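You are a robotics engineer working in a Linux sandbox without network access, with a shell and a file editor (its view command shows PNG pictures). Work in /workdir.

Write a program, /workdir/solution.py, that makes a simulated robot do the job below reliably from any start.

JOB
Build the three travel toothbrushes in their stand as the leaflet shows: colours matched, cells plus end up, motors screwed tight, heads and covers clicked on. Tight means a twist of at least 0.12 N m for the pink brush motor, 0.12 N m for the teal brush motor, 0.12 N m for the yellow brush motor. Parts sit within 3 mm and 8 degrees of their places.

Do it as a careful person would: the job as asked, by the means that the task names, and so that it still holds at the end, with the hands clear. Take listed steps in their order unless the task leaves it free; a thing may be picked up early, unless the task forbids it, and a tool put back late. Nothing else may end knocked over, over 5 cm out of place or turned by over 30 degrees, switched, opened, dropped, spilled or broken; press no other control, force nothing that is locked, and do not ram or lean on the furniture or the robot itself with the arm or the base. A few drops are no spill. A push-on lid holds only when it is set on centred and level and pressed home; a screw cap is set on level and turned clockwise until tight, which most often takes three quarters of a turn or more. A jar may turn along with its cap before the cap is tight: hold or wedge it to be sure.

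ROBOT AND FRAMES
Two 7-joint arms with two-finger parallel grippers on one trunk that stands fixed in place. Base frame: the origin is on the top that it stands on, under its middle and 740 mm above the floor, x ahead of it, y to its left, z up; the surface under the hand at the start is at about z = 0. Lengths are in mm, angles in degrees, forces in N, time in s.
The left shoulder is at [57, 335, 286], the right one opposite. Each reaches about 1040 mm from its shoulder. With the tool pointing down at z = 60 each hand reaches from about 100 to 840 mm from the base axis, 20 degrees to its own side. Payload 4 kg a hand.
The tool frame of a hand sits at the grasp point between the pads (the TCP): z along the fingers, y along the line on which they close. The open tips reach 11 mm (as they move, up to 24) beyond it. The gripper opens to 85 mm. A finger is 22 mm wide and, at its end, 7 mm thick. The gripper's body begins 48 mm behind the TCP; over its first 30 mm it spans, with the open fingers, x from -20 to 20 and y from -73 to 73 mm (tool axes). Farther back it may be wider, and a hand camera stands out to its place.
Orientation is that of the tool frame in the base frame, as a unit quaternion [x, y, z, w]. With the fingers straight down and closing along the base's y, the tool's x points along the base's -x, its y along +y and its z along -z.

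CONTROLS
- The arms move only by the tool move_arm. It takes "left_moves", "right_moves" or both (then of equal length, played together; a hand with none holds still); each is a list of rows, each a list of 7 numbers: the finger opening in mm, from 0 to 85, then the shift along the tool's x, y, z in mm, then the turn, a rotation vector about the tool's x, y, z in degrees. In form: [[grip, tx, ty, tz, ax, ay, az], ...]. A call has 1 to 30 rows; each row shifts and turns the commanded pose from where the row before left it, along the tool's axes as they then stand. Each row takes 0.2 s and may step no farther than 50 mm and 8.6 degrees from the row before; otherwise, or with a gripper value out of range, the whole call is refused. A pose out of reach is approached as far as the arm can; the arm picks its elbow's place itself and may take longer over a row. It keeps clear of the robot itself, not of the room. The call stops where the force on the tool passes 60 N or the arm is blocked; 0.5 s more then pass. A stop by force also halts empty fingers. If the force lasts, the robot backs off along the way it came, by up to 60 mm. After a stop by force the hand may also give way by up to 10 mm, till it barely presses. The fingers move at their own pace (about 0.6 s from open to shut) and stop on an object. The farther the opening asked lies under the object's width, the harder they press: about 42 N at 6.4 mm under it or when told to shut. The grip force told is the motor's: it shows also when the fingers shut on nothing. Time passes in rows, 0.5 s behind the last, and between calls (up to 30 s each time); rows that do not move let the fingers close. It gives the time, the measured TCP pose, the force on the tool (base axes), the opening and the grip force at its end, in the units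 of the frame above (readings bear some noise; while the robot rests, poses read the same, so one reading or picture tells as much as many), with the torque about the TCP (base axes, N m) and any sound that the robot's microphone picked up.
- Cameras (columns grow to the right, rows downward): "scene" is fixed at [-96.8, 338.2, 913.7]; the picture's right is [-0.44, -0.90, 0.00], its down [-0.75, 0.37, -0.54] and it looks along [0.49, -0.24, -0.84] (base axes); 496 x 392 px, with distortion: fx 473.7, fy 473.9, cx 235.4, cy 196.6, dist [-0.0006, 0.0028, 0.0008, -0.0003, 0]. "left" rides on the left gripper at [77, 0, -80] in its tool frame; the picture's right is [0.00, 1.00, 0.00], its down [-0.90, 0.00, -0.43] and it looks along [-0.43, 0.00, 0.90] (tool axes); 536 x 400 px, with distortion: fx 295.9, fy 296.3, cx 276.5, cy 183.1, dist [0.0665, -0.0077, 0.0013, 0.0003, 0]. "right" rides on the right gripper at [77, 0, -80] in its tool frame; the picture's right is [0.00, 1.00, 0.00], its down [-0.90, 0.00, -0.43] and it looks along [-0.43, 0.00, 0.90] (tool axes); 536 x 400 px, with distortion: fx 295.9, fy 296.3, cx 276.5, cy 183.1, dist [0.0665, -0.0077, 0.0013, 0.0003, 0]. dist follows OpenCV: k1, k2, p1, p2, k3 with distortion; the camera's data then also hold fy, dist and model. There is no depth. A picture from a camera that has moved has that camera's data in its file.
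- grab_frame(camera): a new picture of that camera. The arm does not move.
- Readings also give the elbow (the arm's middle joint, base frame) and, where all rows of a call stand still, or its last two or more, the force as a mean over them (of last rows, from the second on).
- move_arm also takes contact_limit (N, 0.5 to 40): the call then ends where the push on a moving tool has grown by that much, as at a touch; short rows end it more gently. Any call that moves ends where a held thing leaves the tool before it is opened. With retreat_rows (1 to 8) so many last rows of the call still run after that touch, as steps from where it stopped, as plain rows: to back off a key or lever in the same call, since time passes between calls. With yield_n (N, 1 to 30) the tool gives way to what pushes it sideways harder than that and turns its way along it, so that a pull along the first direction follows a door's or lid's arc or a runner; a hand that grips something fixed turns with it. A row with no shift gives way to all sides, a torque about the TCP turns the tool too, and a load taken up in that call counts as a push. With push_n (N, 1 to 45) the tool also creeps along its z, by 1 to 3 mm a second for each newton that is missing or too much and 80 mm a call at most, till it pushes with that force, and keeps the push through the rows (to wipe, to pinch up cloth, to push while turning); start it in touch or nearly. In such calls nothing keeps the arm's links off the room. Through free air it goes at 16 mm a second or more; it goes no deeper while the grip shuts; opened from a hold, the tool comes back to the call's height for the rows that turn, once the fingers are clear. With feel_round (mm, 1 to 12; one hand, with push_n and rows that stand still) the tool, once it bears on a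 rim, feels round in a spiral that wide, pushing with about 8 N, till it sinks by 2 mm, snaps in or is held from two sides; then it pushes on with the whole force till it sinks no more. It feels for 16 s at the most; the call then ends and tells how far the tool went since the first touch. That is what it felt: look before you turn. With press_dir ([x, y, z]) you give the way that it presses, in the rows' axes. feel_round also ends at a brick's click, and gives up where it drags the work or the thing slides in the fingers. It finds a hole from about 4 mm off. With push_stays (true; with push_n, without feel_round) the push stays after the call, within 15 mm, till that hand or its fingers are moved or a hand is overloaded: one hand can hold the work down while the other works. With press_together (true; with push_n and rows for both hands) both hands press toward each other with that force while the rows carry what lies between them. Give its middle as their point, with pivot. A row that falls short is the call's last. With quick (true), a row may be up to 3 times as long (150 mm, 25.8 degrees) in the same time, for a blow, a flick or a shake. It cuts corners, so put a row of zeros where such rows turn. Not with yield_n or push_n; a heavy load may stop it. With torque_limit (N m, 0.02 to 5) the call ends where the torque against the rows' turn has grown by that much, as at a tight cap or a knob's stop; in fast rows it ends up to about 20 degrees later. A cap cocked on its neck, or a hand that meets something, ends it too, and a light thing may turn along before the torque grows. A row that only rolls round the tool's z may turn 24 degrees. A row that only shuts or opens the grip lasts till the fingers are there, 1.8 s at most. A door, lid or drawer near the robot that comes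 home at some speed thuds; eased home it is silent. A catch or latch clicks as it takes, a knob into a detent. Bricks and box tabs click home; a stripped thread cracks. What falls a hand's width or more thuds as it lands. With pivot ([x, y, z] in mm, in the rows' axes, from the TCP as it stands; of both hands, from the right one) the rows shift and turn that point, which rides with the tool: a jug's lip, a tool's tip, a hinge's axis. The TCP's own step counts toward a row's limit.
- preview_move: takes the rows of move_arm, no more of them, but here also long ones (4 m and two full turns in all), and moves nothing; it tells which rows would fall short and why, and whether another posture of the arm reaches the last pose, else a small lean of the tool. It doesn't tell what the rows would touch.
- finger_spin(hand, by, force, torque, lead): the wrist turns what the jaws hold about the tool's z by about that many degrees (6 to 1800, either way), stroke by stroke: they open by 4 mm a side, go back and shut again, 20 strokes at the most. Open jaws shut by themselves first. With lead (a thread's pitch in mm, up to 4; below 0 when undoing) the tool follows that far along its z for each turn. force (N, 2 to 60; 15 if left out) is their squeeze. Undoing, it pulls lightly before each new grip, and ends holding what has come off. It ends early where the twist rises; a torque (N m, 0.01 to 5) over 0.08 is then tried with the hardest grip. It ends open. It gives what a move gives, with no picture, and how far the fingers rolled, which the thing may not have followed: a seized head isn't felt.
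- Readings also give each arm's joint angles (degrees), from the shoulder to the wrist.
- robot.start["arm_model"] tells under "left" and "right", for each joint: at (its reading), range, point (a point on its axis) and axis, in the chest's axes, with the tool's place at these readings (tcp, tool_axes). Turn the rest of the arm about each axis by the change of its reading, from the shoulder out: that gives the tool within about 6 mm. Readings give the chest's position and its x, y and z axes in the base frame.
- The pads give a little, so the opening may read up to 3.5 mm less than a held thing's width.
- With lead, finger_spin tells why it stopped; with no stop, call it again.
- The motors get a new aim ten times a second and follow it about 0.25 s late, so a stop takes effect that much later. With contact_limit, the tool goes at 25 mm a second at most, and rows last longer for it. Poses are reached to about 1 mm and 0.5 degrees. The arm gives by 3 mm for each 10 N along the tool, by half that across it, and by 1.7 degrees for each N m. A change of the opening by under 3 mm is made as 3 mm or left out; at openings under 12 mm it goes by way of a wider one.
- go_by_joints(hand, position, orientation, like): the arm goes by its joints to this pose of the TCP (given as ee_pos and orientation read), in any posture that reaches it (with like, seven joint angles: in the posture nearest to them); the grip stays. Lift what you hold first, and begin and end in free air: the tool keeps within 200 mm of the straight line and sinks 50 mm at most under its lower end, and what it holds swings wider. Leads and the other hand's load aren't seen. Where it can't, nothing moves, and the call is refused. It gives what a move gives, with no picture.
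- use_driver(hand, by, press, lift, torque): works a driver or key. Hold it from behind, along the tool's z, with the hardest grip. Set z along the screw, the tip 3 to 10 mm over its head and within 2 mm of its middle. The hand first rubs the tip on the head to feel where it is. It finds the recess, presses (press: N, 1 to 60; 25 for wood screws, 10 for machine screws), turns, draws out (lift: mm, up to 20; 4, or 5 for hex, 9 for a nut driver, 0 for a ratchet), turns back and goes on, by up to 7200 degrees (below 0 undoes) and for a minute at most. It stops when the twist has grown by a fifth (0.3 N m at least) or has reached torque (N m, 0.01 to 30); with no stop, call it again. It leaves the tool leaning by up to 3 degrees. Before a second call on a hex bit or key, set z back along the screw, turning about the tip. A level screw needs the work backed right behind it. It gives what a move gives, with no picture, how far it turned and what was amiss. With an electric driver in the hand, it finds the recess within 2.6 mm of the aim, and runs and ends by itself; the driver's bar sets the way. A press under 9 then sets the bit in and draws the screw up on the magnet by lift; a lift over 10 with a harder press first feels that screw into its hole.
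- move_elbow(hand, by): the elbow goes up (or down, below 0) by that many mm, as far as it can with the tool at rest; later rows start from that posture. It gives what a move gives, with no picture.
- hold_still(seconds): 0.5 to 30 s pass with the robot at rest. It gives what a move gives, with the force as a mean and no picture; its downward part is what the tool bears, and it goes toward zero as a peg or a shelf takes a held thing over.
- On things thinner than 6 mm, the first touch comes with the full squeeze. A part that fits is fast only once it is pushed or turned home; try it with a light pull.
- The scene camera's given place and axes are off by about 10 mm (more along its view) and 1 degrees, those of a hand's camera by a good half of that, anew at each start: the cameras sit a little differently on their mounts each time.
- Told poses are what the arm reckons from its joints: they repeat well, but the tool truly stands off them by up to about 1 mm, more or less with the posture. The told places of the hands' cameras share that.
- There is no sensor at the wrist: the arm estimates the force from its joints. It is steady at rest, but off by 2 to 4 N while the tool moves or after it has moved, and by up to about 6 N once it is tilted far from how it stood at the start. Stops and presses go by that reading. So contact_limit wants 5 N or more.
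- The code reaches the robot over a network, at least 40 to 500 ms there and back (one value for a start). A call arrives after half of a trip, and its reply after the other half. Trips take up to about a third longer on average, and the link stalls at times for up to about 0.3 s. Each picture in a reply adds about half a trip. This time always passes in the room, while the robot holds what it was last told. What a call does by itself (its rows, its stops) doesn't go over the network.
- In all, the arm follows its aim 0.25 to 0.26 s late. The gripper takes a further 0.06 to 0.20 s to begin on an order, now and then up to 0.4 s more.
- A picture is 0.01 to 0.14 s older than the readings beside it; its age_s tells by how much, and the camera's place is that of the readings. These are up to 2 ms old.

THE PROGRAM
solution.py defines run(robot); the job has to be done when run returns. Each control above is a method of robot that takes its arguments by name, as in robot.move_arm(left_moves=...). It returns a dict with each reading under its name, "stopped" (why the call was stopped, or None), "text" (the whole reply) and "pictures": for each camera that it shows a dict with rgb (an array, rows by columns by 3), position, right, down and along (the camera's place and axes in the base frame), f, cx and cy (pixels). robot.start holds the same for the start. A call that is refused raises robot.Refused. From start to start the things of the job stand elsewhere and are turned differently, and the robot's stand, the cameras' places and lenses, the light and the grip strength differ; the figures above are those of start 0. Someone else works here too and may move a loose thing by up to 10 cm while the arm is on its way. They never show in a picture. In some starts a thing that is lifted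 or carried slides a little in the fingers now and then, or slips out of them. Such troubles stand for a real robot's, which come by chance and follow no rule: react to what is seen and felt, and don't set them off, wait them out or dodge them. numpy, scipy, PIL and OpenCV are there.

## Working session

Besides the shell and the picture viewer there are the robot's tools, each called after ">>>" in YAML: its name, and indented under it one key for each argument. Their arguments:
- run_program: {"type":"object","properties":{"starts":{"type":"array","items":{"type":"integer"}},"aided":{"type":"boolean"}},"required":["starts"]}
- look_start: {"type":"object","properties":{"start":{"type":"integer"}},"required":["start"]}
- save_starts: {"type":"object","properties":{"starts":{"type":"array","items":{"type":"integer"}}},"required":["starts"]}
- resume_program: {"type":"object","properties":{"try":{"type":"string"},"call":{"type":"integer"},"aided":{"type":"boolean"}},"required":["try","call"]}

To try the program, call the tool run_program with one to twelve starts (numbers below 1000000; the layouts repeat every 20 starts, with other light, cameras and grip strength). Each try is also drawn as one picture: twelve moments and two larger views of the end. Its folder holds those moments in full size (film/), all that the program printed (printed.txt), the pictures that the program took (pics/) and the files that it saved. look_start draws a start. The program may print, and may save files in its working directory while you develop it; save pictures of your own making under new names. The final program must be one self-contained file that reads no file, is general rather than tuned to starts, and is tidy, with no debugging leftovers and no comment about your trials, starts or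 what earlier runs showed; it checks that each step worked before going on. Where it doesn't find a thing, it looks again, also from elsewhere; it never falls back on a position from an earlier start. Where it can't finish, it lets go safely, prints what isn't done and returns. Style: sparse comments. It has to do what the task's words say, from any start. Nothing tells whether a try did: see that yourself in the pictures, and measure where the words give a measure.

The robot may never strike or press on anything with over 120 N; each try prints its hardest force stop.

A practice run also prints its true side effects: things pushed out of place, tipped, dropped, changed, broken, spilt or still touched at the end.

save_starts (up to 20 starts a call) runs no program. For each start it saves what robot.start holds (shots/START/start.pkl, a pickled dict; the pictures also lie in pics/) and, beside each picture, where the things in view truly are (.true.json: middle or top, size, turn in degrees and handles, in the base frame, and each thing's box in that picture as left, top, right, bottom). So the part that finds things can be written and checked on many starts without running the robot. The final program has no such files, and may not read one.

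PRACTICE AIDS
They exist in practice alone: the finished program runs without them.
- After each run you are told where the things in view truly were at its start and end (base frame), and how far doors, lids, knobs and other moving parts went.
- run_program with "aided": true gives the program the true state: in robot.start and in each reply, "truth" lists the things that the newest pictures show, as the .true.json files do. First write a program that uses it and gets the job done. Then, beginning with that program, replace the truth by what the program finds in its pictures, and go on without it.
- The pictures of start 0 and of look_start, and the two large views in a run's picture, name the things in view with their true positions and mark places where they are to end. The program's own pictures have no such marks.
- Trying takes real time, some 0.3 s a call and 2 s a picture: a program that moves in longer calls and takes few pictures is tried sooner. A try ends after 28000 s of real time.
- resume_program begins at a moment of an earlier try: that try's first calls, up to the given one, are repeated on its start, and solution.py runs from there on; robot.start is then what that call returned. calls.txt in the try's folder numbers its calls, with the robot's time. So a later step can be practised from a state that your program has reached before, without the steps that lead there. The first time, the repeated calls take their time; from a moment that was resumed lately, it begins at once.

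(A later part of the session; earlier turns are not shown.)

```bash
cd /workdir && cat src/f_find.py
```

```text
# ---------------------------------------------------------------- finding the stand and the furniture

DECK = 24.0
PITCH = 70.0


class Stand:
    """Where the stand is: the middle of its top, its heading, and its sockets' colours along that."""

    def __init__(self, middle, yaw, order):
        self.middle, self.yaw, self.order = np.array(middle, float), yaw, order

    def socket(self, colour):
        return self.middle + (self.order.index(colour) - 1) * PITCH * heading(self.yaw)

    def under(self, points):
        return (abs((points - self.middle) @ turn(UP, self.yaw))[..., :2] < (108, 30)).all(-1)

    def spheres(self):
        local = lattice(np.linspace(-104, 104, 36), np.linspace(-26, 26, 9), [-4])
        return balls(self.middle + local @ turn(UP, self.yaw).T, 4.5)


def find_stand(views, near, span):
    """The best row of three coloured rings at the height of the stand's top, and its score."""
    axis = np.arange(-span, span + 1, 2.0)
    grid = lattice(near[0] + axis, near[1] + axis, [DECK])
    r = norm(lattice(*[np.arange(-26, 27, 2)] * 2)).reshape(27, 27)
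    ring, rim = (r > 14) & (r < 19), (r > 22) & (r < 26)
    maps = {c: cv2.filter2D(agreed(views, c, grid).reshape(len(axis), -1), -1, ring / ring.sum() - rim / rim.sum())
            for c in COLOURS}
    yaws = np.arange(0, 180, 1.5)
    best = (-1.0, None)
    for order in itertools.permutations(COLOURS):
        cells = np.argsort(-maps[order[1]].ravel())[:150]
        ij = np.stack(np.divmod(cells, len(axis)))[:, :, None]
        step = heading(yaws).T[:2, None] * PITCH / 2
        each = np.array([map_coordinates(maps[c], ij + k * step, order=1) for k, c in zip((-1, 0, 1), order)])
        score = (each.min(0) + each.mean(0)) / 2
        i, j = np.unravel_index(score.argmax(), score.shape)
        if score[i, j] > best[0]:
            best = (score[i, j], Stand(grid[cells[i]], yaws[j], order))
    return best


def calibrate(views, stand, mount):
    """How a hand's camera truly sits, from its views of the stand; also the stand and the misfit in pixels."""
    seen = []
    for view in views:
        score, here = find_stand([view.remount(mount)], stand.middle, 120)
        for colour in stand.order:
            guess = (here if score > 0.3 and norm(here.middle - stand.middle) < 25 else stand).socket(colour)
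            fit = Fit([view], SHAPES["socket"], colour, guess, UP, (4, 4, 0.04 * norm(view.eye - guess), 0, 0, 0), reach=5)
            if fit.match > 0.7 and fit.count > 100:
                seen += [(view, colour, points - fit.base, pixels, normals) for _, points, pixels, normals in fit.edges]
    if len({id(s[0]) for s in seen}) < 2:
        return mount, stand, np.inf

    def misfit(x):
        now = Stand(x[6:9], x[9], stand.order)
        gaps = [((view.remount(x[:6]).project(now.socket(colour) + offsets) - pixels) * normals).sum(1)
                for view, colour, offsets, pixels, normals in seen]
        return np.concatenate(gaps + [x[:3] / 0.8, x[3:6] / 5, [(x[8] - DECK) * 2]])

    x = np.r_[mount, stand.middle, stand.yaw]
    for scale in (2.0, 0.3):
        x = least_squares(misfit, x, loss="soft_l1", f_scale=scale).x
    return x[:6], Stand(x[6:9], x[9], stand.order), float(np.percentile(abs(misfit(x)), 85))


def matched_points(views):
    """Points in the room, from features that two views share."""
    sift, features, found = cv2.SIFT_create(contrastThreshold=0.02), [], [np.zeros((0, 3))]
    for view in views:
        grey = np.uint8(255 * np.clip(view.hsv[2] / 1.1, 0, 1))
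        keys, words = sift.detectAndCompute(grey, np.uint8(view.depth > 0))
        if len(keys) > 1:
            features.append((view.eye, view.rays([k.pt for k in keys]), unit(np.sqrt(words))))
    for (eye_a, rays_a, words_a), (eye_b, rays_b, words_b) in itertools.combinations(features, 2):
        base = eye_b - eye_a
        likeness = words_a @ words_b.T
        likeness[abs(unit(np.cross(base, rays_a)) @ rays_b.T) > 0.012] = 0
        first, second = np.argsort(-likeness, 1)[:, :2].T
        rows = np.arange(len(first))
        best, other = likeness[rows, first], likeness[rows, second]
        a, b = rays_a, rays_b[first]
        cos = (a * b).sum(1)
        far_a = (a @ base - cos * (b @ base)) / (1 - cos ** 2 + 1e-9)
        far_b = cos * far_a - b @ base
        good = (best > 0.9) & (1 - best < 0.6 * (1 - other)) & (cos < 0.985) & (np.minimum(far_a, far_b) > 100)
        found.append((eye_a + far_a[:, None] * a + eye_b + far_b[:, None] * b)[good] / 2)
    return np.vstack(found)


def find_leaflet(views):
    """The corners of the leaflet on its easel (foot, foot, top, top), or None."""
    points = matched_points(views)
    points = points[(points[:, 2] > 45) & (points[:, 2] < 380) & (norm(points[:, :2]) > 150)]
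    if len(points) < 60:
        return None
    a, b, c = points[np.random.default_rng(0).integers(len(points), size=(3, 600))]
    normals = unit(np.cross(b - a, c - a))
    on = (abs(points @ normals.T - (a * normals).sum(1)) < 6) & (norm(normals[:, :2]) > 0.6)
    on = on[:, on.sum(0).argmax()]
    if on.sum() < max(60, 0.3 * len(points)):
        return None
    for _ in range(3):
        middle = points[on].mean(0)
        normal = np.linalg.svd(points[on] - middle, full_matrices=False)[2][2]
        on = abs((points - middle) @ normal) < 7
    along, rise = across(normal)
    ends = np.percentile((points[on] - middle) @ along, (0.5, 99.5)) + (-25, 25)
    heights = np.array([0, np.percentile(points[on, 2], 99.5) + 22])
    return np.array([middle + s * along + (z - middle[2]) / rise[2] * rise for z in heights for s in ends])


def slab(corners, radius):
    """Spheres that fill a four-cornered sheet."""
    a, b, c, _ = corners
    st = lattice(*[np.linspace(0, 1, int(norm(e - a) / radius) + 2) for e in (b, c)])
    return balls(a + st @ [b - a, c - a], radius)


def ground_map(views, names, z, share, step):
    """The table's grid, and how much of these colours it has at a height."""
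    xs, ys = np.arange(-250, 1050, step), np.arange(-750, 750, step)
    grid = lattice(xs, ys, [z]).reshape(len(xs), len(ys), 3)
    return grid, agreed(views, names, grid, share)


def opened(mask, size):
    disc = cv2.getStructuringElement(cv2.MORPH_ELLIPSE, (size, size))
    return cv2.morphologyEx(np.uint8(mask), cv2.MORPH_OPEN, disc)


def find_clutter(views):
    """Spheres over whatever big dark or green things stand on the table."""
    grid, low = ground_map(views, "black green", 15, 0.5, 10)
    solid = opened((low > 0.5) & (ground_map(views, "black green", 45, 0.5, 10)[1] > 0.5), 6)
    feet = grid[::2, ::2][cv2.dilate(solid, np.ones((2, 2)))[::2, ::2] > 0]
    return balls(np.concatenate([feet + z * UP for z in (5, 35, 65)]), 22.0)


class Board:
    """A wooden tray with two rows of three pegs."""
    top = 8.0

    def __init__(self, middle, yaw):
        self.middle, self.R = at(middle, 0), turn(UP, yaw)
        self.pegs = self.middle + lattice([-58, 0, 58], [-26, 26], [0]) @ self.R.T

    def under(self, points):
        return (abs((points - self.middle) @ self.R)[..., :2] < (84, 49)).all(-1)

    def spheres(self):
        top = lattice(np.linspace(-80, 80, 24), np.linspace(-45, 45, 14), [4])
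        return balls(self.middle + top @ self.R.T, 4.5)


def find_boards(views):
    grid, wood = ground_map(views, "wood", 8, 0.8, 2)
    count, labels = cv2.connectedComponents(opened(cv2.blur(wood, (5, 5)) > 0.45, 17))
    boards = []
    for k in range(1, count):
        middle, (a, b), yaw = cv2.minAreaRect(np.float32(grid[labels == k][:, :2]))
        if 130 < max(a, b) < 200 and 70 < min(a, b) < 125:
            boards.append(Board(middle, yaw + 90 * (a < b)))
    return boards


# ---------------------------------------------------------------- finding the parts

class Part:
    """A part of a brush: the middle of its lower end and its axis, as last seen."""

    def __init__(self, kind, colour, base, axis, score=0.0):
        self.kind, self.colour, self.shape = kind, colour, SHAPES[kind]
        self.base, self.axis, self.score = base, axis, score
        self.name = f"{colour} {kind}" if colour else kind

    @property
    def middle(self):
        return self.base + self.shape.middle * self.axis

    @property
    def lying(self):
        return abs(self.axis[2]) < 0.7

    def spheres(self):
        if self.kind == "ring":
            return balls(circle(self.base, self.axis, 2, 11, 16)[0], 3.0)
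        out = [np.zeros((0, 4))]
        for h0, r0, h1, r1, _ in self.shape.cones:
            r = max(r0, r1)
            ends = np.clip([h0, h1], 0.6 * r, self.shape.length - 0.6 * r)
            out.append(rod(*(self.base + h * self.axis for h in ends), r))
        return np.vstack(out)

    def moved(self, p, R):
        return Part(self.kind, self.colour, p + R @ self.base, R @ self.axis)

    def overlaps(self, other):
        a, b = self.spheres(), other.spheres()
        return (norm(a[:, None, :3] - b[:, :3]) < 0.6 * (a[:, 3:] + b[:, 3])).any()

    def fitted(self, views, slack, reach, either_way=False):
        """The part as these views show it, scored; either_way also tries it end for end."""
        found = []
        for way in (1, -1)[:1 + either_way]:
            tilt = slack / 4
            fit = Fit(views, self.shape, self.colour, self.middle - way * self.shape.middle * self.axis,
                      way * self.axis, (slack, slack, slack / 4, tilt, tilt, 2 * slack), reach=reach)
            part = Part(self.kind, self.colour, fit.base, fit.axis)
            part.match, part.like = fit.match, likeness(views, self.shape, self.colour, fit.base, fit.axis)
            part.score = (part.match + part.like) / 2 - 0.08 * (part.axis[2] < -0.7)
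            found.append(part)
        return max(found, key=lambda p: p.score)


class Brush(Part):
    """What stands in one socket so far: its axis, and how high the lower end of each part sits."""

    def __init__(self, colour, socket):
        self.kind, self.colour, self.name = "brush", colour, f"{colour} brush"
        self.base, self.axis, self.heights = at(socket, 0), UP, {}

    shape = property(lambda self: self.showing(self.heights))
    top = property(lambda self: self.point(max(self.shape.length, DECK)))

    def point(self, height):
        return self.base + height * self.axis

    def showing(self, kinds):
        """The brush's shape, in which the parts of other kinds only hide things."""
        cones = [(DECK - 4, 14, DECK + 1, 14, None)] * bool(self.heights)
        for kind, z in self.heights.items():
            cones += [(max(z + h0, DECK), r0, z + h1, r1, cue if kind in kinds else None)
                      for h0, r0, h1, r1, cue in SHAPES[kind].cones if kind != "cell"]
        if not kinds:
            return Shape(cones, [(DECK,) + rim[1:] for rim in SHAPES["socket"].rims])
        bore = "handle" in kinds and "motor" not in self.heights
        return Shape(cones, [(self.heights["handle"] + 58, 7.7, "dark", 1)] * bore)

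    def measure(self, views, doubt=None):
        """Takes the brush's place and lean from these views, leaving one kind of part out of account."""
        shape = self.showing([kind for kind in self.heights if kind != doubt])
        lean = 1.2 * bool(shape.middle)
        fit = Fit(views, shape, self.colour, self.base, unit(self.axis + UP), (4, 4, 0.5, lean, lean, 0),
                  reach=10, pivot=max(DECK, 1.6 * shape.middle))
        note('   measure', self.name, r1(fit.base + self.top[2] * fit.axis), r1(np.degrees(fit.axis[:2])), round(fit.match, 2), fit.count)  # dev
        if fit.match < 0.45 or fit.count < 30 or angle(fit.axis, UP) > 5:
            return False
        self.base, self.axis = fit.base - fit.base[2] * fit.axis, fit.axis
        return True

    def gauge(self, views, kind):
        """How high these views show a part to sit, or None if it isn't there."""
        if kind == "cell":
            spots = circle(self.base, self.axis, 60, 3, 12)[0]
            shine = np.mean([view.read(view.hsv[2], view.project(spots)).mean() for view in views])
            proud = agreed(views, "green", self.point(np.arange(67, 100, 2.0)[:, None])).max()
            note('   cell', round(shine, 2), round(proud, 2))  # dev
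            return self.heights[kind]
        z = self.heights[kind]
        fit = Fit(views, self.showing([kind]), self.colour, self.base, self.axis, (1.5, 1.5, 4, 1.2, 1.2, 0), pivot=z)
        note('   gauge', kind, round(z + fit.moved[2], 1), round(fit.match, 2), fit.count)  # dev
        return z + fit.moved[2] if fit.match > 0.4 else None


def probes(shape, colour):
    """Points from a part's middle that must show a colour (to some degree), and points that must not."""
    if shape is SHAPES["ring"]:
        def around(r):
            return circle(np.zeros(3), UP, 0, r, 12)[0]
        return [("dark", 0.7, around(12))], ("dark", np.vstack([around(5), around(18)]))
    inside, names = [], set()
    for h0, _, h1, _, cue in shape.cones:
        if cue and h1 - h0 > 5:
            name = colour if cue in ("own", "clear") else cue
            names.add(name)
            heights = np.arange(h0 + 3, h1 - 1, 5) - shape.middle
            inside.append((name, 0.4 if cue == "clear" else 0.8, lattice([0], [0], heights)))
    beside = [circle(np.zeros(3), UP, h * shape.middle, shape.radius + 6, 4)[0] for h in (-0.6, 0, 0.6)]
    ends = np.tile(lattice([0], [0], [-shape.middle - 8, shape.middle + 8]), (3, 1))
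    return inside, (" ".join(names), np.vstack(beside + [ends]))


def propose(views, kind, colour, seeds, count):
    """The likeliest poses of a part that stands or lies on these points."""
    shape = SHAPES[kind]
    axes = [UP] if kind == "ring" else [UP, -UP] + list(heading(np.arange(0, 360, 15.0)))
    frames = np.array([np.vstack([across(a), a]) for a in axes])
    rest = [shape.middle] if kind == "ring" else [shape.middle, shape.length - shape.middle] + [shape.radius] * 24
    middles = seeds[:, None] + np.outer(rest, UP)
    inside, (names, outside) = probes(shape, colour)
    score = np.concatenate([np.minimum(agreed(views, name, middles[:, :, None] + points @ frames) / full, 1)
                            for name, full, points in inside], 2).mean(2)
    i, j = np.nonzero(score > 0.45)
    if not len(i):
        return []
    middles, score = middles[i, j], score[i, j]
    score -= agreed(views, names, middles[:, None] + outside @ frames[j]).mean(1)
    out = []
    while len(out) < count and score.max() > 0.35:
        k = score.argmax()
        out.append(Part(kind, colour, middles[k] - shape.middle * axes[j[k]], axes[j[k]], score[k]))
        score[(norm(middles - middles[k]) < 18) & ((j < 2) == (j[k] < 2))] = 0
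    return out


def find_parts(views, wanted, floor, near, span):
    """The parts of a list of (kind, colour) that these views show within a square of the table."""
    axis = np.arange(-span, span + 1, 3.0)
    grid = lattice(near[0] + axis, near[1] + axis, [0])
    grid[:, 2] = floor(grid)
    seeds, candidates = {}, []
    for kind, colour in set(wanted):
        name = colour or kind
        if name not in seeds and kind == "ring":
            ring = np.uint8(abs(norm(lattice(*[np.arange(-15, 16, 3)] * 2)) - 12) < 1.6).reshape(11, 11)
            levels = [grid, (grid + 9 * UP) * np.where(grid[:, 2:] == 8, 1, [1, 1, -9])]
            marks = [cv2.filter2D(agreed(views, "dark", g + 2 * UP).reshape(len(axis), -1), -1, ring / ring.sum())
                     for g in levels]
            seeds[name] = np.vstack([g[(m.ravel() > 0.15) & (g[:, 2] >= 0)] for g, m in zip(levels, marks)])
        elif name not in seeds:
            seeds[name] = grid[agreed(views, colour or "dark green", grid + 6 * UP) > 0.2]
        if len(seeds[name]):
            for part in propose(views, kind, colour, seeds[name], 2 + 2 * wanted.count((kind, colour))):
                close = sorted((v for v in views if v.sees(part.middle, v.project(part.middle))),
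                               key=lambda v: norm(v.eye - part.middle))[:6]
                candidates.append(part.fitted(close, 4, 4, either_way=kind != "ring"))
    left, found = list(wanted), []
    for part in sorted(candidates, key=lambda p: -p.score):
        if part.score > 0.4 and (part.kind, part.colour) in left and not any(map(part.overlaps, found)):
            left.remove((part.kind, part.colour))
            found.append(part)
    return found, candidates
```

```bash
cd /workdir && cat src/g_arm.py
```

```text
# ---------------------------------------------------------------- the room and the arms in it

class Room:
    """All that is known to stand around the robot. Until it has been looked at, a low ceiling of things is assumed."""

    def __init__(self):
        self.fixtures = mast()
        self.walls = []
        self.headroom = 310.0
        self.stand = None
        self.boards, self.loose, self.brushes, self.arms = [], [], [], []

    def floor(self, points):
        z = np.zeros(len(points))
        for board in self.boards:
            z[board.under(points)] = Board.top
        z[self.stand.under(points)] = DECK
        return z

    def put_stand(self, stand):
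        self.stand = stand
        for brush in self.brushes:
            brush.base, brush.axis = at(stand.socket(brush.colour), 0), UP

    def tall(self, arm, skip=()):
        """Spheres round what may stand in the way of an arm or its view: all but the stand and the boards."""
        return np.vstack([self.fixtures] + [other.spheres() for other in self.arms if other is not arm]
                         + [part.spheres() for part in self.loose + self.brushes if part not in skip])

    def spheres(self, arm, skip=()):
        pegs = [rod(at(peg, 8), at(peg, 15), 10.5) for board in self.boards for peg in board.pegs
                if all(norm((peg - part.base)[:2]) > 12 for part in skip)]
        flat = [thing.spheres() for thing in self.boards + [self.stand] if thing]
        return np.vstack([self.tall(arm, skip), arm.column] + pegs + flat)


class Arm:
    """One arm: its readings, the pose that it was last told, and ways to move it safely."""

    def __init__(self, robot, side, room, readings):
        self.robot, self.side, self.room, self.readings = robot, side, room, readings
        self.chain = Chain(robot.start, side)
        self.column = rod(at(self.chain.shoulder, 0), self.chain.shoulder, LINK)
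        self.mount = np.zeros(6)
        self.load, self.bias = None, None
        self.grip = min(85.0, self.width)
        self.aim = self.p, self.R

    p = property(lambda self: np.array(self.readings[self.side + "_ee_pos"]))
    R = property(lambda self: Rotation.from_quat(self.readings[self.side + "_orientation"]).as_matrix())
    q = property(lambda self: np.array(self.readings[self.side + "_joint angles"]))
    width = property(lambda self: self.readings[self.side + "_grip_width"])
    force = property(lambda self: np.array(self.readings[self.side + "_contact_force"]))
    moment = property(lambda self: np.array(self.readings[self.side + "_moment"]))

    def spheres(self):
        hand = self.p + np.array([(0, 0, 0), (0, 30, -60), (0, -30, -60), (50, 0, -90), (45, 0, -140)]) @ self.R.T
        return np.vstack([self.column, balls(link_points(self.chain, self.q[None]), LINK), balls(hand, 58.0)])

    def note(self, reply, may_stop=False):
        self.readings.update(reply)
        if reply["stopped"]:
            self.aim = self.p, self.R
        if self.load is not None and "left the tool" in reply["text"]:
            self.load = None
            raise Trouble("the part slipped out of the fingers")
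        if reply["stopped"] and not may_stop:
            raise Trouble(f"the {self.side} arm was stopped: {reply['stopped']}")
        return bool(reply["stopped"])

    # ---- short moves

    def play(self, steps, **limits):
        """Runs steps (shift, turn) in the tool's axes; tells whether one of the limits ended them."""
        for k in range(0, len(steps), 30):
            rows = [[float(self.grip)] + [float(v) for v in step] for step in steps[k:k + 30]]
            reply = self.robot.move_arm(**{self.side + "_moves": rows}, **limits)
            for row in rows:
                p, R = self.aim
                self.aim = p + R @ row[1:4], R @ Rotation.from_rotvec(row[4:], degrees=True).as_matrix()
            if self.note(reply, may_stop=bool(limits)):
                return True
        return False

    def slide(self, p, R=None, step=25.0, rest=2, **limits):
        p0, R0 = self.aim
        swing = Rotation.from_matrix(R0.T @ (R0 if R is None else R)).as_rotvec(degrees=True)
        n = int(max(norm(p - p0) / step, norm(swing) / 7)) + 1
        steps = [np.r_[(p - p0) @ R0 @ turn(swing, norm(swing) * k / n), swing] / n for k in range(n)]
        return self.play(steps + [np.zeros(6)] * rest, **limits)

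    def jaws(self, width):
        if width != self.grip:
            self.grip = width
            self.play([np.zeros(6)] * 2)

    def pose_for(self, point, axis):
        """The pose next to the aim in which the load's lower end is at a point, along an axis."""
        R = self.aim[1]
        now = R @ self.load.axis
        R = turn(np.cross(now, axis), angle(now, axis)) @ R
        return point - R @ self.load.base, R

    def settle(self, point, tip=np.zeros(3)):
        """Takes out what is left between a point of the tool and its place."""
        for _ in range(3):
            miss = point - self.p - self.R @ tip
            if norm(miss) > 6:
                raise Trouble(f"the {self.side} hand doesn't get to its place")
            if norm(miss[:2]) < 0.3 and abs(miss[2]) < 0.8:
                break
            self.slide(self.aim[0] + 0.85 * miss, rest=1)

    def feel(self, p, step=5.0, limit=7):
        """Goes straight to a point; tells whether something held it up. A short push tells a touch from noise."""
        while self.slide(p, step=step, rest=1, contact_limit=limit):
            here, left = self.p, p - self.aim[0]
            if norm(left) < 1.5:
                break
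            push = min(3.0, norm(left))
            self.slide(self.aim[0] + push * unit(left), step=2)
            note('   felt', r1(here), r1(self.p - here), r1(self.force))  # dev
            if (self.p - here) @ unit(left) < 0.6 * push:
                return True
        return False

    def ease(self):
        """Takes the push off what the hand bears on."""
        self.slide(at(self.aim[0], self.p[2] + 0.5), step=3, rest=1)

    def rise(self):
        """Straight up, until the hand and its load are above the things near it."""
        heights = np.arange(0, 250, 10.0)
        p, R = self.aim
        gap, low = self.hand_gaps(p + np.outer(heights, UP), np.tile(R, (len(heights), 1, 1)))
        free = np.minimum(gap, low - self.room.headroom)
        if free[0] < 6:
            self.slide(p + heights[np.minimum(free, 12).argmax()] * UP, step=18, rest=0)

    # ---- clearances and postures

    def hand_gaps(self, p, R, width=None, skip=(), most=40.0):
        """With a width, the gaps of the bare hand opened that far; else of the hand as it is."""
        return hand_gaps(p, R, width or self.width, None if width else self.load,
                         self.room.spheres(self, skip), self.room.walls, most)

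    def link_gaps(self, q):
        points = link_points(self.chain, q)
        spheres = self.room.tall(self)
        spheres = spheres[spheres[:, 2] + spheres[:, 3] > points[..., 2].min() - LINK - 40]
        gaps = [(cdist(points[:, k], spheres[:, :3]) - spheres[:, 3]).min(1) - 8 for k in range(points.shape[1])]
        gaps += [offset - (points @ normal).max(1) for normal, offset in self.room.walls]
        return np.min(gaps + [points[..., 2].min(1) - 30], 0) - LINK

    def lifted(self, q, height):
        """The postures that these become when the tool goes straight up, and whether it can."""
        _, _, p, R = self.chain.forward(q)
        for share in np.linspace(0, 1, int(np.max(height) / 50) + 2)[1:]:
            q, good = self.chain.follow(q, p + np.outer(share * height, UP), R, rounds=2)
        return q, good & (self.chain.slack(q) > 3) & (q[:, 5] > 8)

    def options(self, p, R, cost, near, hover=0.0, least=0.0, pull=0.006, **hand):
        """Safe postures for these poses, best first, as (cost, posture, pose's number).

        The postures are those at hover above the poses, from where the hand can come straight down.
        """
        hover = np.broadcast_to(hover, len(p))
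        gap, live = np.full(len(p), 14.0), np.arange(len(p))
        for share in (0, 0.15, 0.35, 0.65, 1) if hover.any() else (0,):
            here, low = self.hand_gaps(p[live] + np.outer(share * hover[live], UP), R[live], most=14.0, **hand)
            gap[live] = np.minimum(gap[live], here)
            live = live[(gap[live] > 0) & (low > least)]
            if not len(live):
                return []
        q, k = self.chain.postures(p[live], R[live], np.arange(-75, 76, 15.0))
        good = (self.chain.slack(q) > 5) & (q[:, 5] > 12)
        q, k = q[good], live[k[good]]
        if not len(q):
            return []
        tight = np.minimum(q - self.chain.low, self.chain.high - q)
        cost = (cost[k] + 3 * (1 - gap[k] / 14) ** 2 + pull * norm(q - near) + (ramp(tight, 20, 0) ** 2).sum(1)
                + ramp(q[:, 5], 35, 10) + ramp(q[:, 1], 5, -25) + (q[:, 2] / 90) ** 2)
        found = []
        for chunk in np.array_split(np.argsort(cost), len(q) // 250 + 1):
            above, good = self.lifted(q[chunk], hover[k[chunk]])
            links = np.minimum(self.link_gaps(q[chunk]), self.link_gaps(above))
            total = cost[chunk] + ramp(links, 20, 0)
            found += [(total[n], above[n], k[chunk[n]]) for n in np.nonzero(good & (links > 0))[0]]
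            if len(found) > 200:
                break
        return sorted(found, key=lambda option: option[0])

    # ---- long moves

    def route(self, goal):
        """Postures to go by, straight in the joints, that keep the arm and its load clear."""
        def gaps(q):
            gap, low = self.hand_gaps(*self.chain.forward(q)[2:], most=30.0)
            return np.min([gap, low - self.room.headroom, self.link_gaps(q) + 15], 0)

        start, legs = self.q, {}
        need = min(4.0, *gaps(np.array([start, goal]))) - 1.5

        def cost(stops):
            total = 0.0
            for a, b in zip(stops, stops[1:]):
                key = a.tobytes() + b.tobytes()
                if key not in legs:
                    gap = gaps(np.linspace(a, b, int(norm(b - a) / 2.5) + 2))
                    legs[key] = np.inf if gap.min() < need else 15 + norm(b - a) + 25 * (ramp(gap, 30, 0) ** 2).sum()
                total += legs[key]
                if total == np.inf:
                    break
            return total

        def raised(q):
            above, good = self.lifted(np.tile(q, (3, 1)), np.array([50.0, 130.0, 260.0]))
            return [[]] + [[a] for a in above[good]]

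        ways = [[start, goal]]
        if cost(ways[0]) > 45 + norm(goal - start):
            ends = list(itertools.product(raised(start), raised(goal)))
            ways = [[start] + a + b + [goal] for a, b in ends]
            rng = np.random.default_rng(0)
            while min(map(cost, ways)) == np.inf and len(ways) < 150:
                a, b = ends[rng.integers(len(ends))]
                via = (start + goal) / 2 + rng.uniform() * (PARKED - (start + goal) / 2) * [1, 1, 1, 1, 1, 1, 0]
                ways.append([start] + a + [np.clip(via + rng.normal(0, 12, 7), self.chain.low + 8, self.chain.high - 8)] + b + [goal])
        best = min(ways, key=cost)
        if cost(best) == np.inf:
            raise Trouble(f"the {self.side} arm finds no clear way")
        return best[1:]

    def leg(self, q, splits=3):
        _, _, path, tools = self.chain.forward(np.linspace(self.q, q, 16))
        stray = norm(path - np.linspace(path[0], path[-1], 16)).max()
        if not splits or (stray < 140 and path[:, 2].min() > min(path[0, 2], path[-1, 2]) - 30):
            try:
                reply = self.robot.go_by_joints(hand=self.side, position=path[-1].tolist(), like=q.tolist(),
                                                orientation=Rotation.from_matrix(tools[-1]).as_quat().tolist())
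                self.aim = path[-1], tools[-1]
                self.note(reply)
                return
            except self.robot.Refused as refusal:
                if not splits:
                    raise Trouble(f"the {self.side} arm can't go there: {refusal}")
        self.leg((self.q + q) / 2, splits - 1)
        self.leg(q, splits - 1)

    def travel(self, goal):
        if abs(self.q - goal).max() > 0.5:
            self.rise()
            for q in self.route(goal):
                self.leg(q)

    def park(self):
        if abs(self.q - PARKED).max() > 12:
            self.travel(PARKED)

    # ---- looking

    def look(self, skip=(), at_load=False, pic=None):
        """A picture, with what hides the parts in skip (or the load) marked in it."""
        view = View(pic or self.robot.grab_frame(camera=self.side)["pictures"][self.side], self.mount)
        view.arm = self
        view.hulls = list(self.p + finger_corners(self.width) @ self.R.T)
        if self.load is not None and not at_load:
            held = self.load.moved(self.p, self.R)
            view.hulls += [np.vstack([circle(held.base, held.axis, h, max(r0, r1) + 1, 12)[0] for h in (h0, h1)])
                           for h0, r0, h1, r1, _ in held.shape.cones]
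        if at_load:
            return view
        view.robot = np.vstack([self.column] + [arm.spheres() for arm in self.room.arms if arm is not self])
        return view.block(self.room.tall(self, skip), view.hulls)

    def sight_load(self, view):
        held = self.load.moved(self.p, self.R)
        return Fit([view], held.shape, held.colour, held.base, held.axis, (3, 0.3, 3, 0.3, 5, 0.3), frame=self.R)

    def follow_load(self):
        """Looks whether the load has slid in the fingers, and notes where it is now."""
        fit = self.sight_load(self.look(at_load=True))
        note('   load', r1(fit.moved - self.bias), 'bias', r1(self.bias), round(fit.match, 2), fit.count, 'width', self.width)  # dev

    def viewpoints(self, target, skip, near, ranges=(175, 240), slant=28.0, size=16.0):
        """Safe postures from which a point is in clear view, best first, with the line of sight of each."""
        rays = unit([(-0.25, 0, 1), (-0.25, 0.42, 1), (-0.25, -0.42, 1)])
        if self.load is not None:
            held = self.load.spheres()
            clear = (norm(np.cross(held[:, None, :3] - CAMERA, rays)) - held[:, 3:]).min(0)
            rays = rays[clear >= min(size, clear.max()) - 1]
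        else:
            rays = rays[:1]
        frames = np.array([hand_frame(yaw, lean) for yaw in range(0, 360, 15) for lean in (-15, 0, 15, 30, 45)])
        f, r, d = lattice(range(len(frames)), range(len(rays)), ranges).astype(int).T
        R = frames[f]
        sight = np.einsum("nkl,nl->nk", R, rays[r])
        eye = target - d[:, None] * sight
        tall = self.room.tall(self, skip)
        tall = tall[norm(tall[:, :3] - target) < max(ranges) + 60]
        offset = tall[:, :3] - target
        along = np.clip(-sight @ offset.T, 0, d[:, None])
        miss = np.sqrt(np.maximum((offset ** 2).sum(1) + along * (along + 2 * sight @ offset.T), 0)) - tall[:, 3]
        cost = (4 * ramp(miss.min(1, initial=99), size, -4) + ((np.degrees(np.arccos(-sight[:, 2])) - slant) / 22) ** 2
                + (d - ranges[0]) / 90)
        found = self.options(eye - R @ CAMERA, R, cost, near, least=self.room.headroom + 8)
        return [(c, q, sight[k]) for c, q, k in found]

    def inspect(self, target, skip, near=None, **how):
        """Two pictures of a point from different sides, the last from close to the posture near."""
        found = self.viewpoints(target, skip, self.q if near is None else near, **how)
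        if not found:
            raise Trouble(f"the {self.side} hand gets no view of the place")
        _, q, sight = found[0]
        other = min(found, key=lambda o: o[0] + 0.004 * norm(o[1] - q) + 5 * ramp(angle(o[2], sight), 42, 10))[1]
        views = []
        for goal in (q, other) if near is None else (other, q):
            self.travel(goal)
            before = self.p, self.R  # dev
            self.play([np.zeros(6)])
            note('   rest', r1(norm(self.p - before[0]), 2), r1(Rotation.from_matrix(self.R.T @ before[1]).magnitude() * 57.3, 2))  # dev
            views.append(self.look(skip))
        return views
```

```bash
cd /workdir && cat src/h_job.py && cat dev/hooks.py dev/load.py dev/ed.py dev/lg.sh dev/common.py
```

```text
# ---------------------------------------------------------------- getting to know the table

# Places and headings from which the left hand surveys the table; the right hand takes their mirror images.
LOOKOUTS = ((580, 130, 0), (580, 190, -90), (430, 130, 180), (200, 200, 180), (230, 220, -90), (330, 250, 90),
            (300, 150, 0))
STEPS = ("handle", "cell", "ring", "motor", "head", "cover")


def part_for(kind, brush):
    return kind, None if kind in ("cell", "ring") else brush.colour


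class Scout:
    def __init__(self, robot):
        self.room, readings = Room(), dict(robot.start)
        self.arms = self.room.arms = [Arm(robot, side, self.room, readings) for side in ("left", "right")]
        self.surveys = 0
        body = np.vstack([arm.spheres() for arm in self.arms])
        for normal, least in (((0, 1, 0), 400), ((0, -1, 0), 400), ((1, 0, 0), 720)):
            self.room.walls.append((np.array(normal, float), max(least, (body[:, :3] @ normal + body[:, 3]).max())))

    def use(self, arm):
        for other in self.arms:
            if other is not arm:
                other.park()
        self.arm = arm
        return arm

    def survey(self):
        """Pictures of the whole table from both hands; each survey looks from other places."""
        rng, views = np.random.default_rng(self.surveys), []
        for arm in sorted(self.arms, key=lambda a: a is not self.arm):
            self.use(arm).jaws(85)
            sign = np.sign(arm.chain.shoulder[1])
            left = list(np.array(LOOKOUTS) + bool(self.surveys) * rng.uniform(-1, 1, (len(LOOKOUTS), 3)) * (70, 70, 35))
            while left:
                poses = [(n, (x, sign * y, 400 + up), hand_frame(sign * yaw + off, lean), abs(off) / 20 + up / 60 + abs(lean) / 15)
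                         for n, (x, y, yaw) in enumerate(left) for off in (-20, 0, 20) for up in (0, 50) for lean in (0, 15)]
                numbers, p, R, cost = map(np.array, zip(*poses))
                found = arm.options(p, R, cost, arm.q, least=self.room.headroom, pull=0.02)
                if not found:
                    break
                left.pop(numbers[found[0][2]])
                arm.travel(found[0][1])
                arm.play([np.zeros(6)] * 2)
                views.append(arm.look())
        self.surveys += 1
        return views

    def mask(self, views, *spheres):
        for view in views:
            view.remount(view.arm.mount).block(np.vstack((view.robot,) + spheres), view.hulls, margin=8)

    def furnish(self, views):
        """Finds the leaflet, the wall behind it and the clutter."""
        room = self.room
        self.mask(views, mast())
        leaflet = find_leaflet(views)
        if leaflet is None:
            raise Trouble("the leaflet isn't to be seen")
        face = unit(np.cross(leaflet[1] - leaflet[0], leaflet[2] - leaflet[0]))
        sheet = slab(leaflet - 9 * face * np.sign(face[2]), 12.0)
        self.mask(views, mast(), sheet)
        room.fixtures = np.vstack([mast(), sheet, find_clutter(views)])
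        back = heading(90.0 * round(bearing(leaflet[2] - leaflet[0]) / 90))
        room.walls = [(back, max((leaflet @ back).max() + 30, 400))]
        room.leaflet = leaflet  # dev

    def calibrate(self, arm, views):
        """Looks at the stand from all round to learn how the hand's camera sits."""
        room, taken, close = self.room, [], []
        self.use(arm)
        for ranges, slant in (((170, 220), 12), ((250,), 45)) * 3:
            found = arm.viewpoints(room.stand.middle, (), arm.q, ranges, slant, size=40)
            if found:
                frames = arm.chain.forward(np.array([q for _, q, _ in found]))[3]
                alike = sum(np.maximum(frames[:, :, 1] @ y, 0) ** 2 for y in taken + [np.zeros(3)])
                k = np.argmin([c for c, _, _ in found] + 4 * alike)
                taken.append(frames[k, :, 1])
                arm.travel(found[k][1])
                arm.play([np.zeros(6)] * 2)
                close.append(arm.look())
        self.close += close  # dev
        mount, stand, misfit = calibrate([v for v in views if v.arm is arm] + close, room.stand, arm.mount)
        note(arm.side, 'mount', r1(mount, 2), r1(stand.middle, 2), r1(stand.yaw), round(misfit, 2))  # dev
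        arm.mount, room.stand = mount, stand

    def missing(self):
        """The parts that are neither on a brush nor in a hand."""
        wanted = [part_for(kind, brush) for brush in self.room.brushes for kind in STEPS if kind not in brush.heights]
        for arm in self.arms:
            if arm.load is not None:
                wanted.remove((arm.load.kind, arm.load.colour))
        return wanted

    def search(self, views):
        """Finds the boards and the loose parts in a survey's pictures."""
        room = self.room
        self.mask(views, room.fixtures, *(brush.spheres() for brush in room.brushes))
        room.boards = find_boards(views)
        wanted = self.missing()
        found, _ = find_parts(views, wanted, room.floor, (400, 0), 600)
        for part in found:
            wanted.remove((part.kind, part.colour))
        room.loose = found + [p for p in room.loose if (p.kind, p.colour) in wanted and not any(map(p.overlaps, found))]
        note('search: boards', len(room.boards), 'missing', wanted, 'weak', [(p.name, round(p.score, 2)) for p in found if p.score < 0.6])  # dev

    def look_again(self):
        views = self.survey()
        self.mask(views, self.room.fixtures)
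        score, stand = find_stand(views, self.room.stand.middle, 240)
        if score > 0.2 and norm(stand.middle - self.room.stand.middle) + abs(stand.yaw - self.room.stand.yaw) > 5:
            self.room.put_stand(stand)
        self.search(views)

    def prepare(self):
        room = self.room
        self.close = []  # dev
        for arm in self.arms:
            arm.slide(at(arm.p, 400), rest=0)
        views = self.views = self.survey()
        self.mask(views, mast())
        score, room.stand = max((find_stand([view], (380, 0), 380) for view in views), key=lambda found: found[0])
        for arm in self.arms:
            arm.mount, stand, misfit = calibrate([v for v in views if v.arm is arm], room.stand, arm.mount)
        self.furnish(views)
        room.headroom = 100.0
        for arm in self.arms[::-1]:
            self.calibrate(arm, views)
        room.brushes = [Brush(room.stand.order[k], room.stand.socket(room.stand.order[k])) for k in (1, 0, 2)]
        self.search(views + self.close)
        room.headroom = 82.0


import pickle, time, traceback, os, sys
def r1(v, k=1): return np.round(np.asarray(v, float), k).tolist()
STATE = {}
LOG = open('log.txt', 'w')
def note(*a): print(f"[{STATE.get('t', 0):.0f}|{time.process_time():.0f}|{STATE['spy'].n if 'spy' in STATE else 0}]", *a, file=LOG, flush=True)
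_print = print
def print(*a, **k):
    if 'file' not in k: note('!!', *a)
    _print(*a, **k)
class Spy:
    def __init__(s, robot): s.r = robot; s.start = robot.start; s.Refused = robot.Refused; s.n = 0; s.pics = []; STATE['spy'] = s; s.last = robot.start; s.truth = None; s.out = open('shots.pks', 'wb')
    def __getattr__(s, name):
        def call(**kw):
            try: o = getattr(s.r, name)(**kw)
            except s.Refused as e: note('REFUSED', name, str(e)[:150]); raise
            s.n += 1
            if name == 'grab_frame':
                job = STATE.get('job'); arm = [a for a in job.arms if a.side == kw['camera']][0]; f = sys._getframe(2); stack = []
                while f and len(stack) < 4: stack.append(f.f_code.co_name); f = f.f_back
                p = dict(o['pictures'][kw['camera']], side=kw['camera'], truth=o.get('truth'), n=s.n, mount=arm.mount, stack=stack, step=STATE.get('step'),
                         load=arm.load and (arm.load.kind, arm.load.colour, arm.load.base.copy(), arm.load.axis.copy()),
                         brushes=[(b.colour, b.base.copy(), b.axis.copy(), dict(b.heights)) for b in job.room.brushes],
                         loose=[(b.kind, b.colour, b.base.copy(), b.axis.copy()) for b in job.room.loose],
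                         read={k: v for k, v in s.last.items() if k not in ('text', 'truth', 'pictures', 'arm_model')})
                p['rgb'] = cv2.imencode('.png', p['rgb'])[1]; pickle.dump(p, s.out); s.out.flush(); s.truth = o.get('truth')
            else:
                s.last = o; STATE['t'] = o['t']
                extra = [x[:130] for x in o['text'].split('\n') if not x.startswith(('left_', 'right_', 'chest', 't:', 'left joints', 'right joints', 'stops so', 'hardest')) and 'as much as was asked' not in x and 'amount asked' not in x]
                if extra: note('call', name, extra)
            return o
        return call
def _truth(self, load, brush):
    T = STATE['spy'].truth
    if not T: return
    if load is not None:
        held = load.moved(self.arm.p, self.arm.R); c = held.base + held.shape.length / 2 * held.axis
        t = min((t for t in T if load.kind in t['name']), key=lambda t: norm(c - t['centre']), default=None)
        if t: note('   TRUE load off (tool)', r1((t['centre'] - c) @ self.arm.R), 'tilt', t['tilt'], 'vs', r1(angle(held.axis, UP)))
    ts = [t for t in T if norm((t['centre'] - brush.base)[:2]) < 20 and 'stand' not in t['name']]
    note('   TRUE', [(t['name'].split()[-1], r1((t['centre'] - brush.point(t['centre'][2]))[:2]), t['foot_top_z'][0], t['tilt'], t['yaw']) for t in ts])
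Job.truth = _truth
def _checkpoint(self):
    r = self.room; n = STATE['spy'].n + STATE.get('n0', 0)
    pickle.dump(dict(model=STATE['spy'].start['arm_model'], fixtures=r.fixtures, walls=r.walls, headroom=r.headroom, stand=(r.stand.middle, r.stand.yaw, r.stand.order),
                     boards=[(b.middle, bearing(b.R[:, 0])) for b in r.boards], loose=[(b.kind, b.colour, b.base, b.axis) for b in r.loose],
                     brushes=[(b.colour, b.base, b.axis, dict(b.heights)) for b in r.brushes], mounts=[a.mount for a in self.arms], arm=self.arms.index(self.arm), surveys=self.surveys),
                open(f'state_{n}.pkl', 'wb'))
    note('checkpoint', n)
Job.checkpoint = _checkpoint
def restore(robot, path):
    S = pickle.load(open(path, 'rb')); robot.start.setdefault('arm_model', S['model'])
    job = Job(robot); r = job.room
    r.fixtures, r.walls, r.headroom, r.stand = S['fixtures'], S['walls'], S['headroom'], Stand(*S['stand'])
    r.boards = [Board(*b) for b in S['boards']]; r.loose = [Part(*b) for b in S['loose']]
    for c, base, axis, h in S['brushes']:
        b = Brush(c, base); b.base, b.axis, b.heights = base, axis, h; r.brushes.append(b)
    for a, m in zip(job.arms, S['mounts']): a.mount = m
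    job.arm, job.surveys = job.arms[S['arm']], S['surveys']; STATE['n0'] = int(path.split('_')[-1][:-4])
    return job
def dev_run(robot, state=None, until=None):
    spy = Spy(robot)
    job = STATE['job'] = restore(spy, state) if state else Job(spy)
    try:
        if not state: job.prepare(); job.checkpoint()
        for kind in STEPS:
            if kind == until: break
            for brush in job.room.brushes:
                if kind not in brush.heights:
                    note('==', kind, brush.name); STATE['step'] = (kind, brush.colour)
                    job.build(kind, brush); job.checkpoint()
        for arm in job.arms: arm.park()
        print('DONE')
    except Exception: print(traceback.format_exc()[-700:])
exec(open('/workdir/dev/common.py').read())
def note(*a): pass
def shots(run,s):
    out=[]
    with open(glob.glob(f'/workdir/runs/{run}_start{s}*/shots.pks')[0],'rb') as f:
        while True:
            try: p=pickle.load(f)
            except Exception: break
            out.append(p)
    return out
def view(p,mount=None,load=False):
    q=dict(p,rgb=cv2.imdecode(p['rgb'],1)); v=View(q,p['mount'] if mount is None else mount); s=v.side=p['side']; r=p['read']
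    v.p=np.array(r[s+'_ee_pos']); v.Rt=Rotation.from_quat(r[s+'_orientation']).as_matrix(); v.width=r[s+'_grip_width']
    v.hulls=list(v.p+finger_corners(v.width)@v.Rt.T)
    return v.block(np.zeros((0,4)),v.hulls)
def bgr(p): return cv2.imdecode(p['rgb'],1)[:,:,::-1].copy()
def sub(f,a,b):
    f='/workdir/src/'+f; s=open(f).read(); assert s.count(a)==1,(f,s.count(a),a); open(f,'w').write(s.replace(a,b))
def between(f,a,b,new):
    f='/workdir/src/'+f; s=open(f).read(); assert s.count(a)==1,(f,a); i=s.index(a); j=s.index(b,i+len(a)) if b else len(s); open(f,'w').write(s[:i]+new+s[j:])
#!/bin/bash
# lg.sh run start [grep -v pattern]
cut -c1-${W:-190} /workdir/runs/$1_start$2*/log.txt | grep -v -E "${3:-XXXX}"
import pickle,time,json,glob,sys,os
sys.path.insert(0,'/workdir/dev')
for f in sorted(glob.glob('/workdir/src/*.py')): exec(compile(open(f).read(),f,'exec'))
from sheet import sheet
def start(s): return pickle.load(open(f'/workdir/shots/{s}/start.pkl','rb'))
def r1(v,k=1): return np.round(np.asarray(v,float),k).tolist()
def pic(f):
    d=json.load(open(f[:-4]+'.json')); d['rgb']=cv2.imread(f)[:,:,::-1].copy(); return d
def truth(s):
    seen={}
    for c in ['scene','left','right']:
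        for t in json.load(open(f'/workdir/shots/{s}/pics/000_{c}.true.json'))['things']: seen[(t['name'],tuple(t['centre']))]=t
    return list(seen.values())
```

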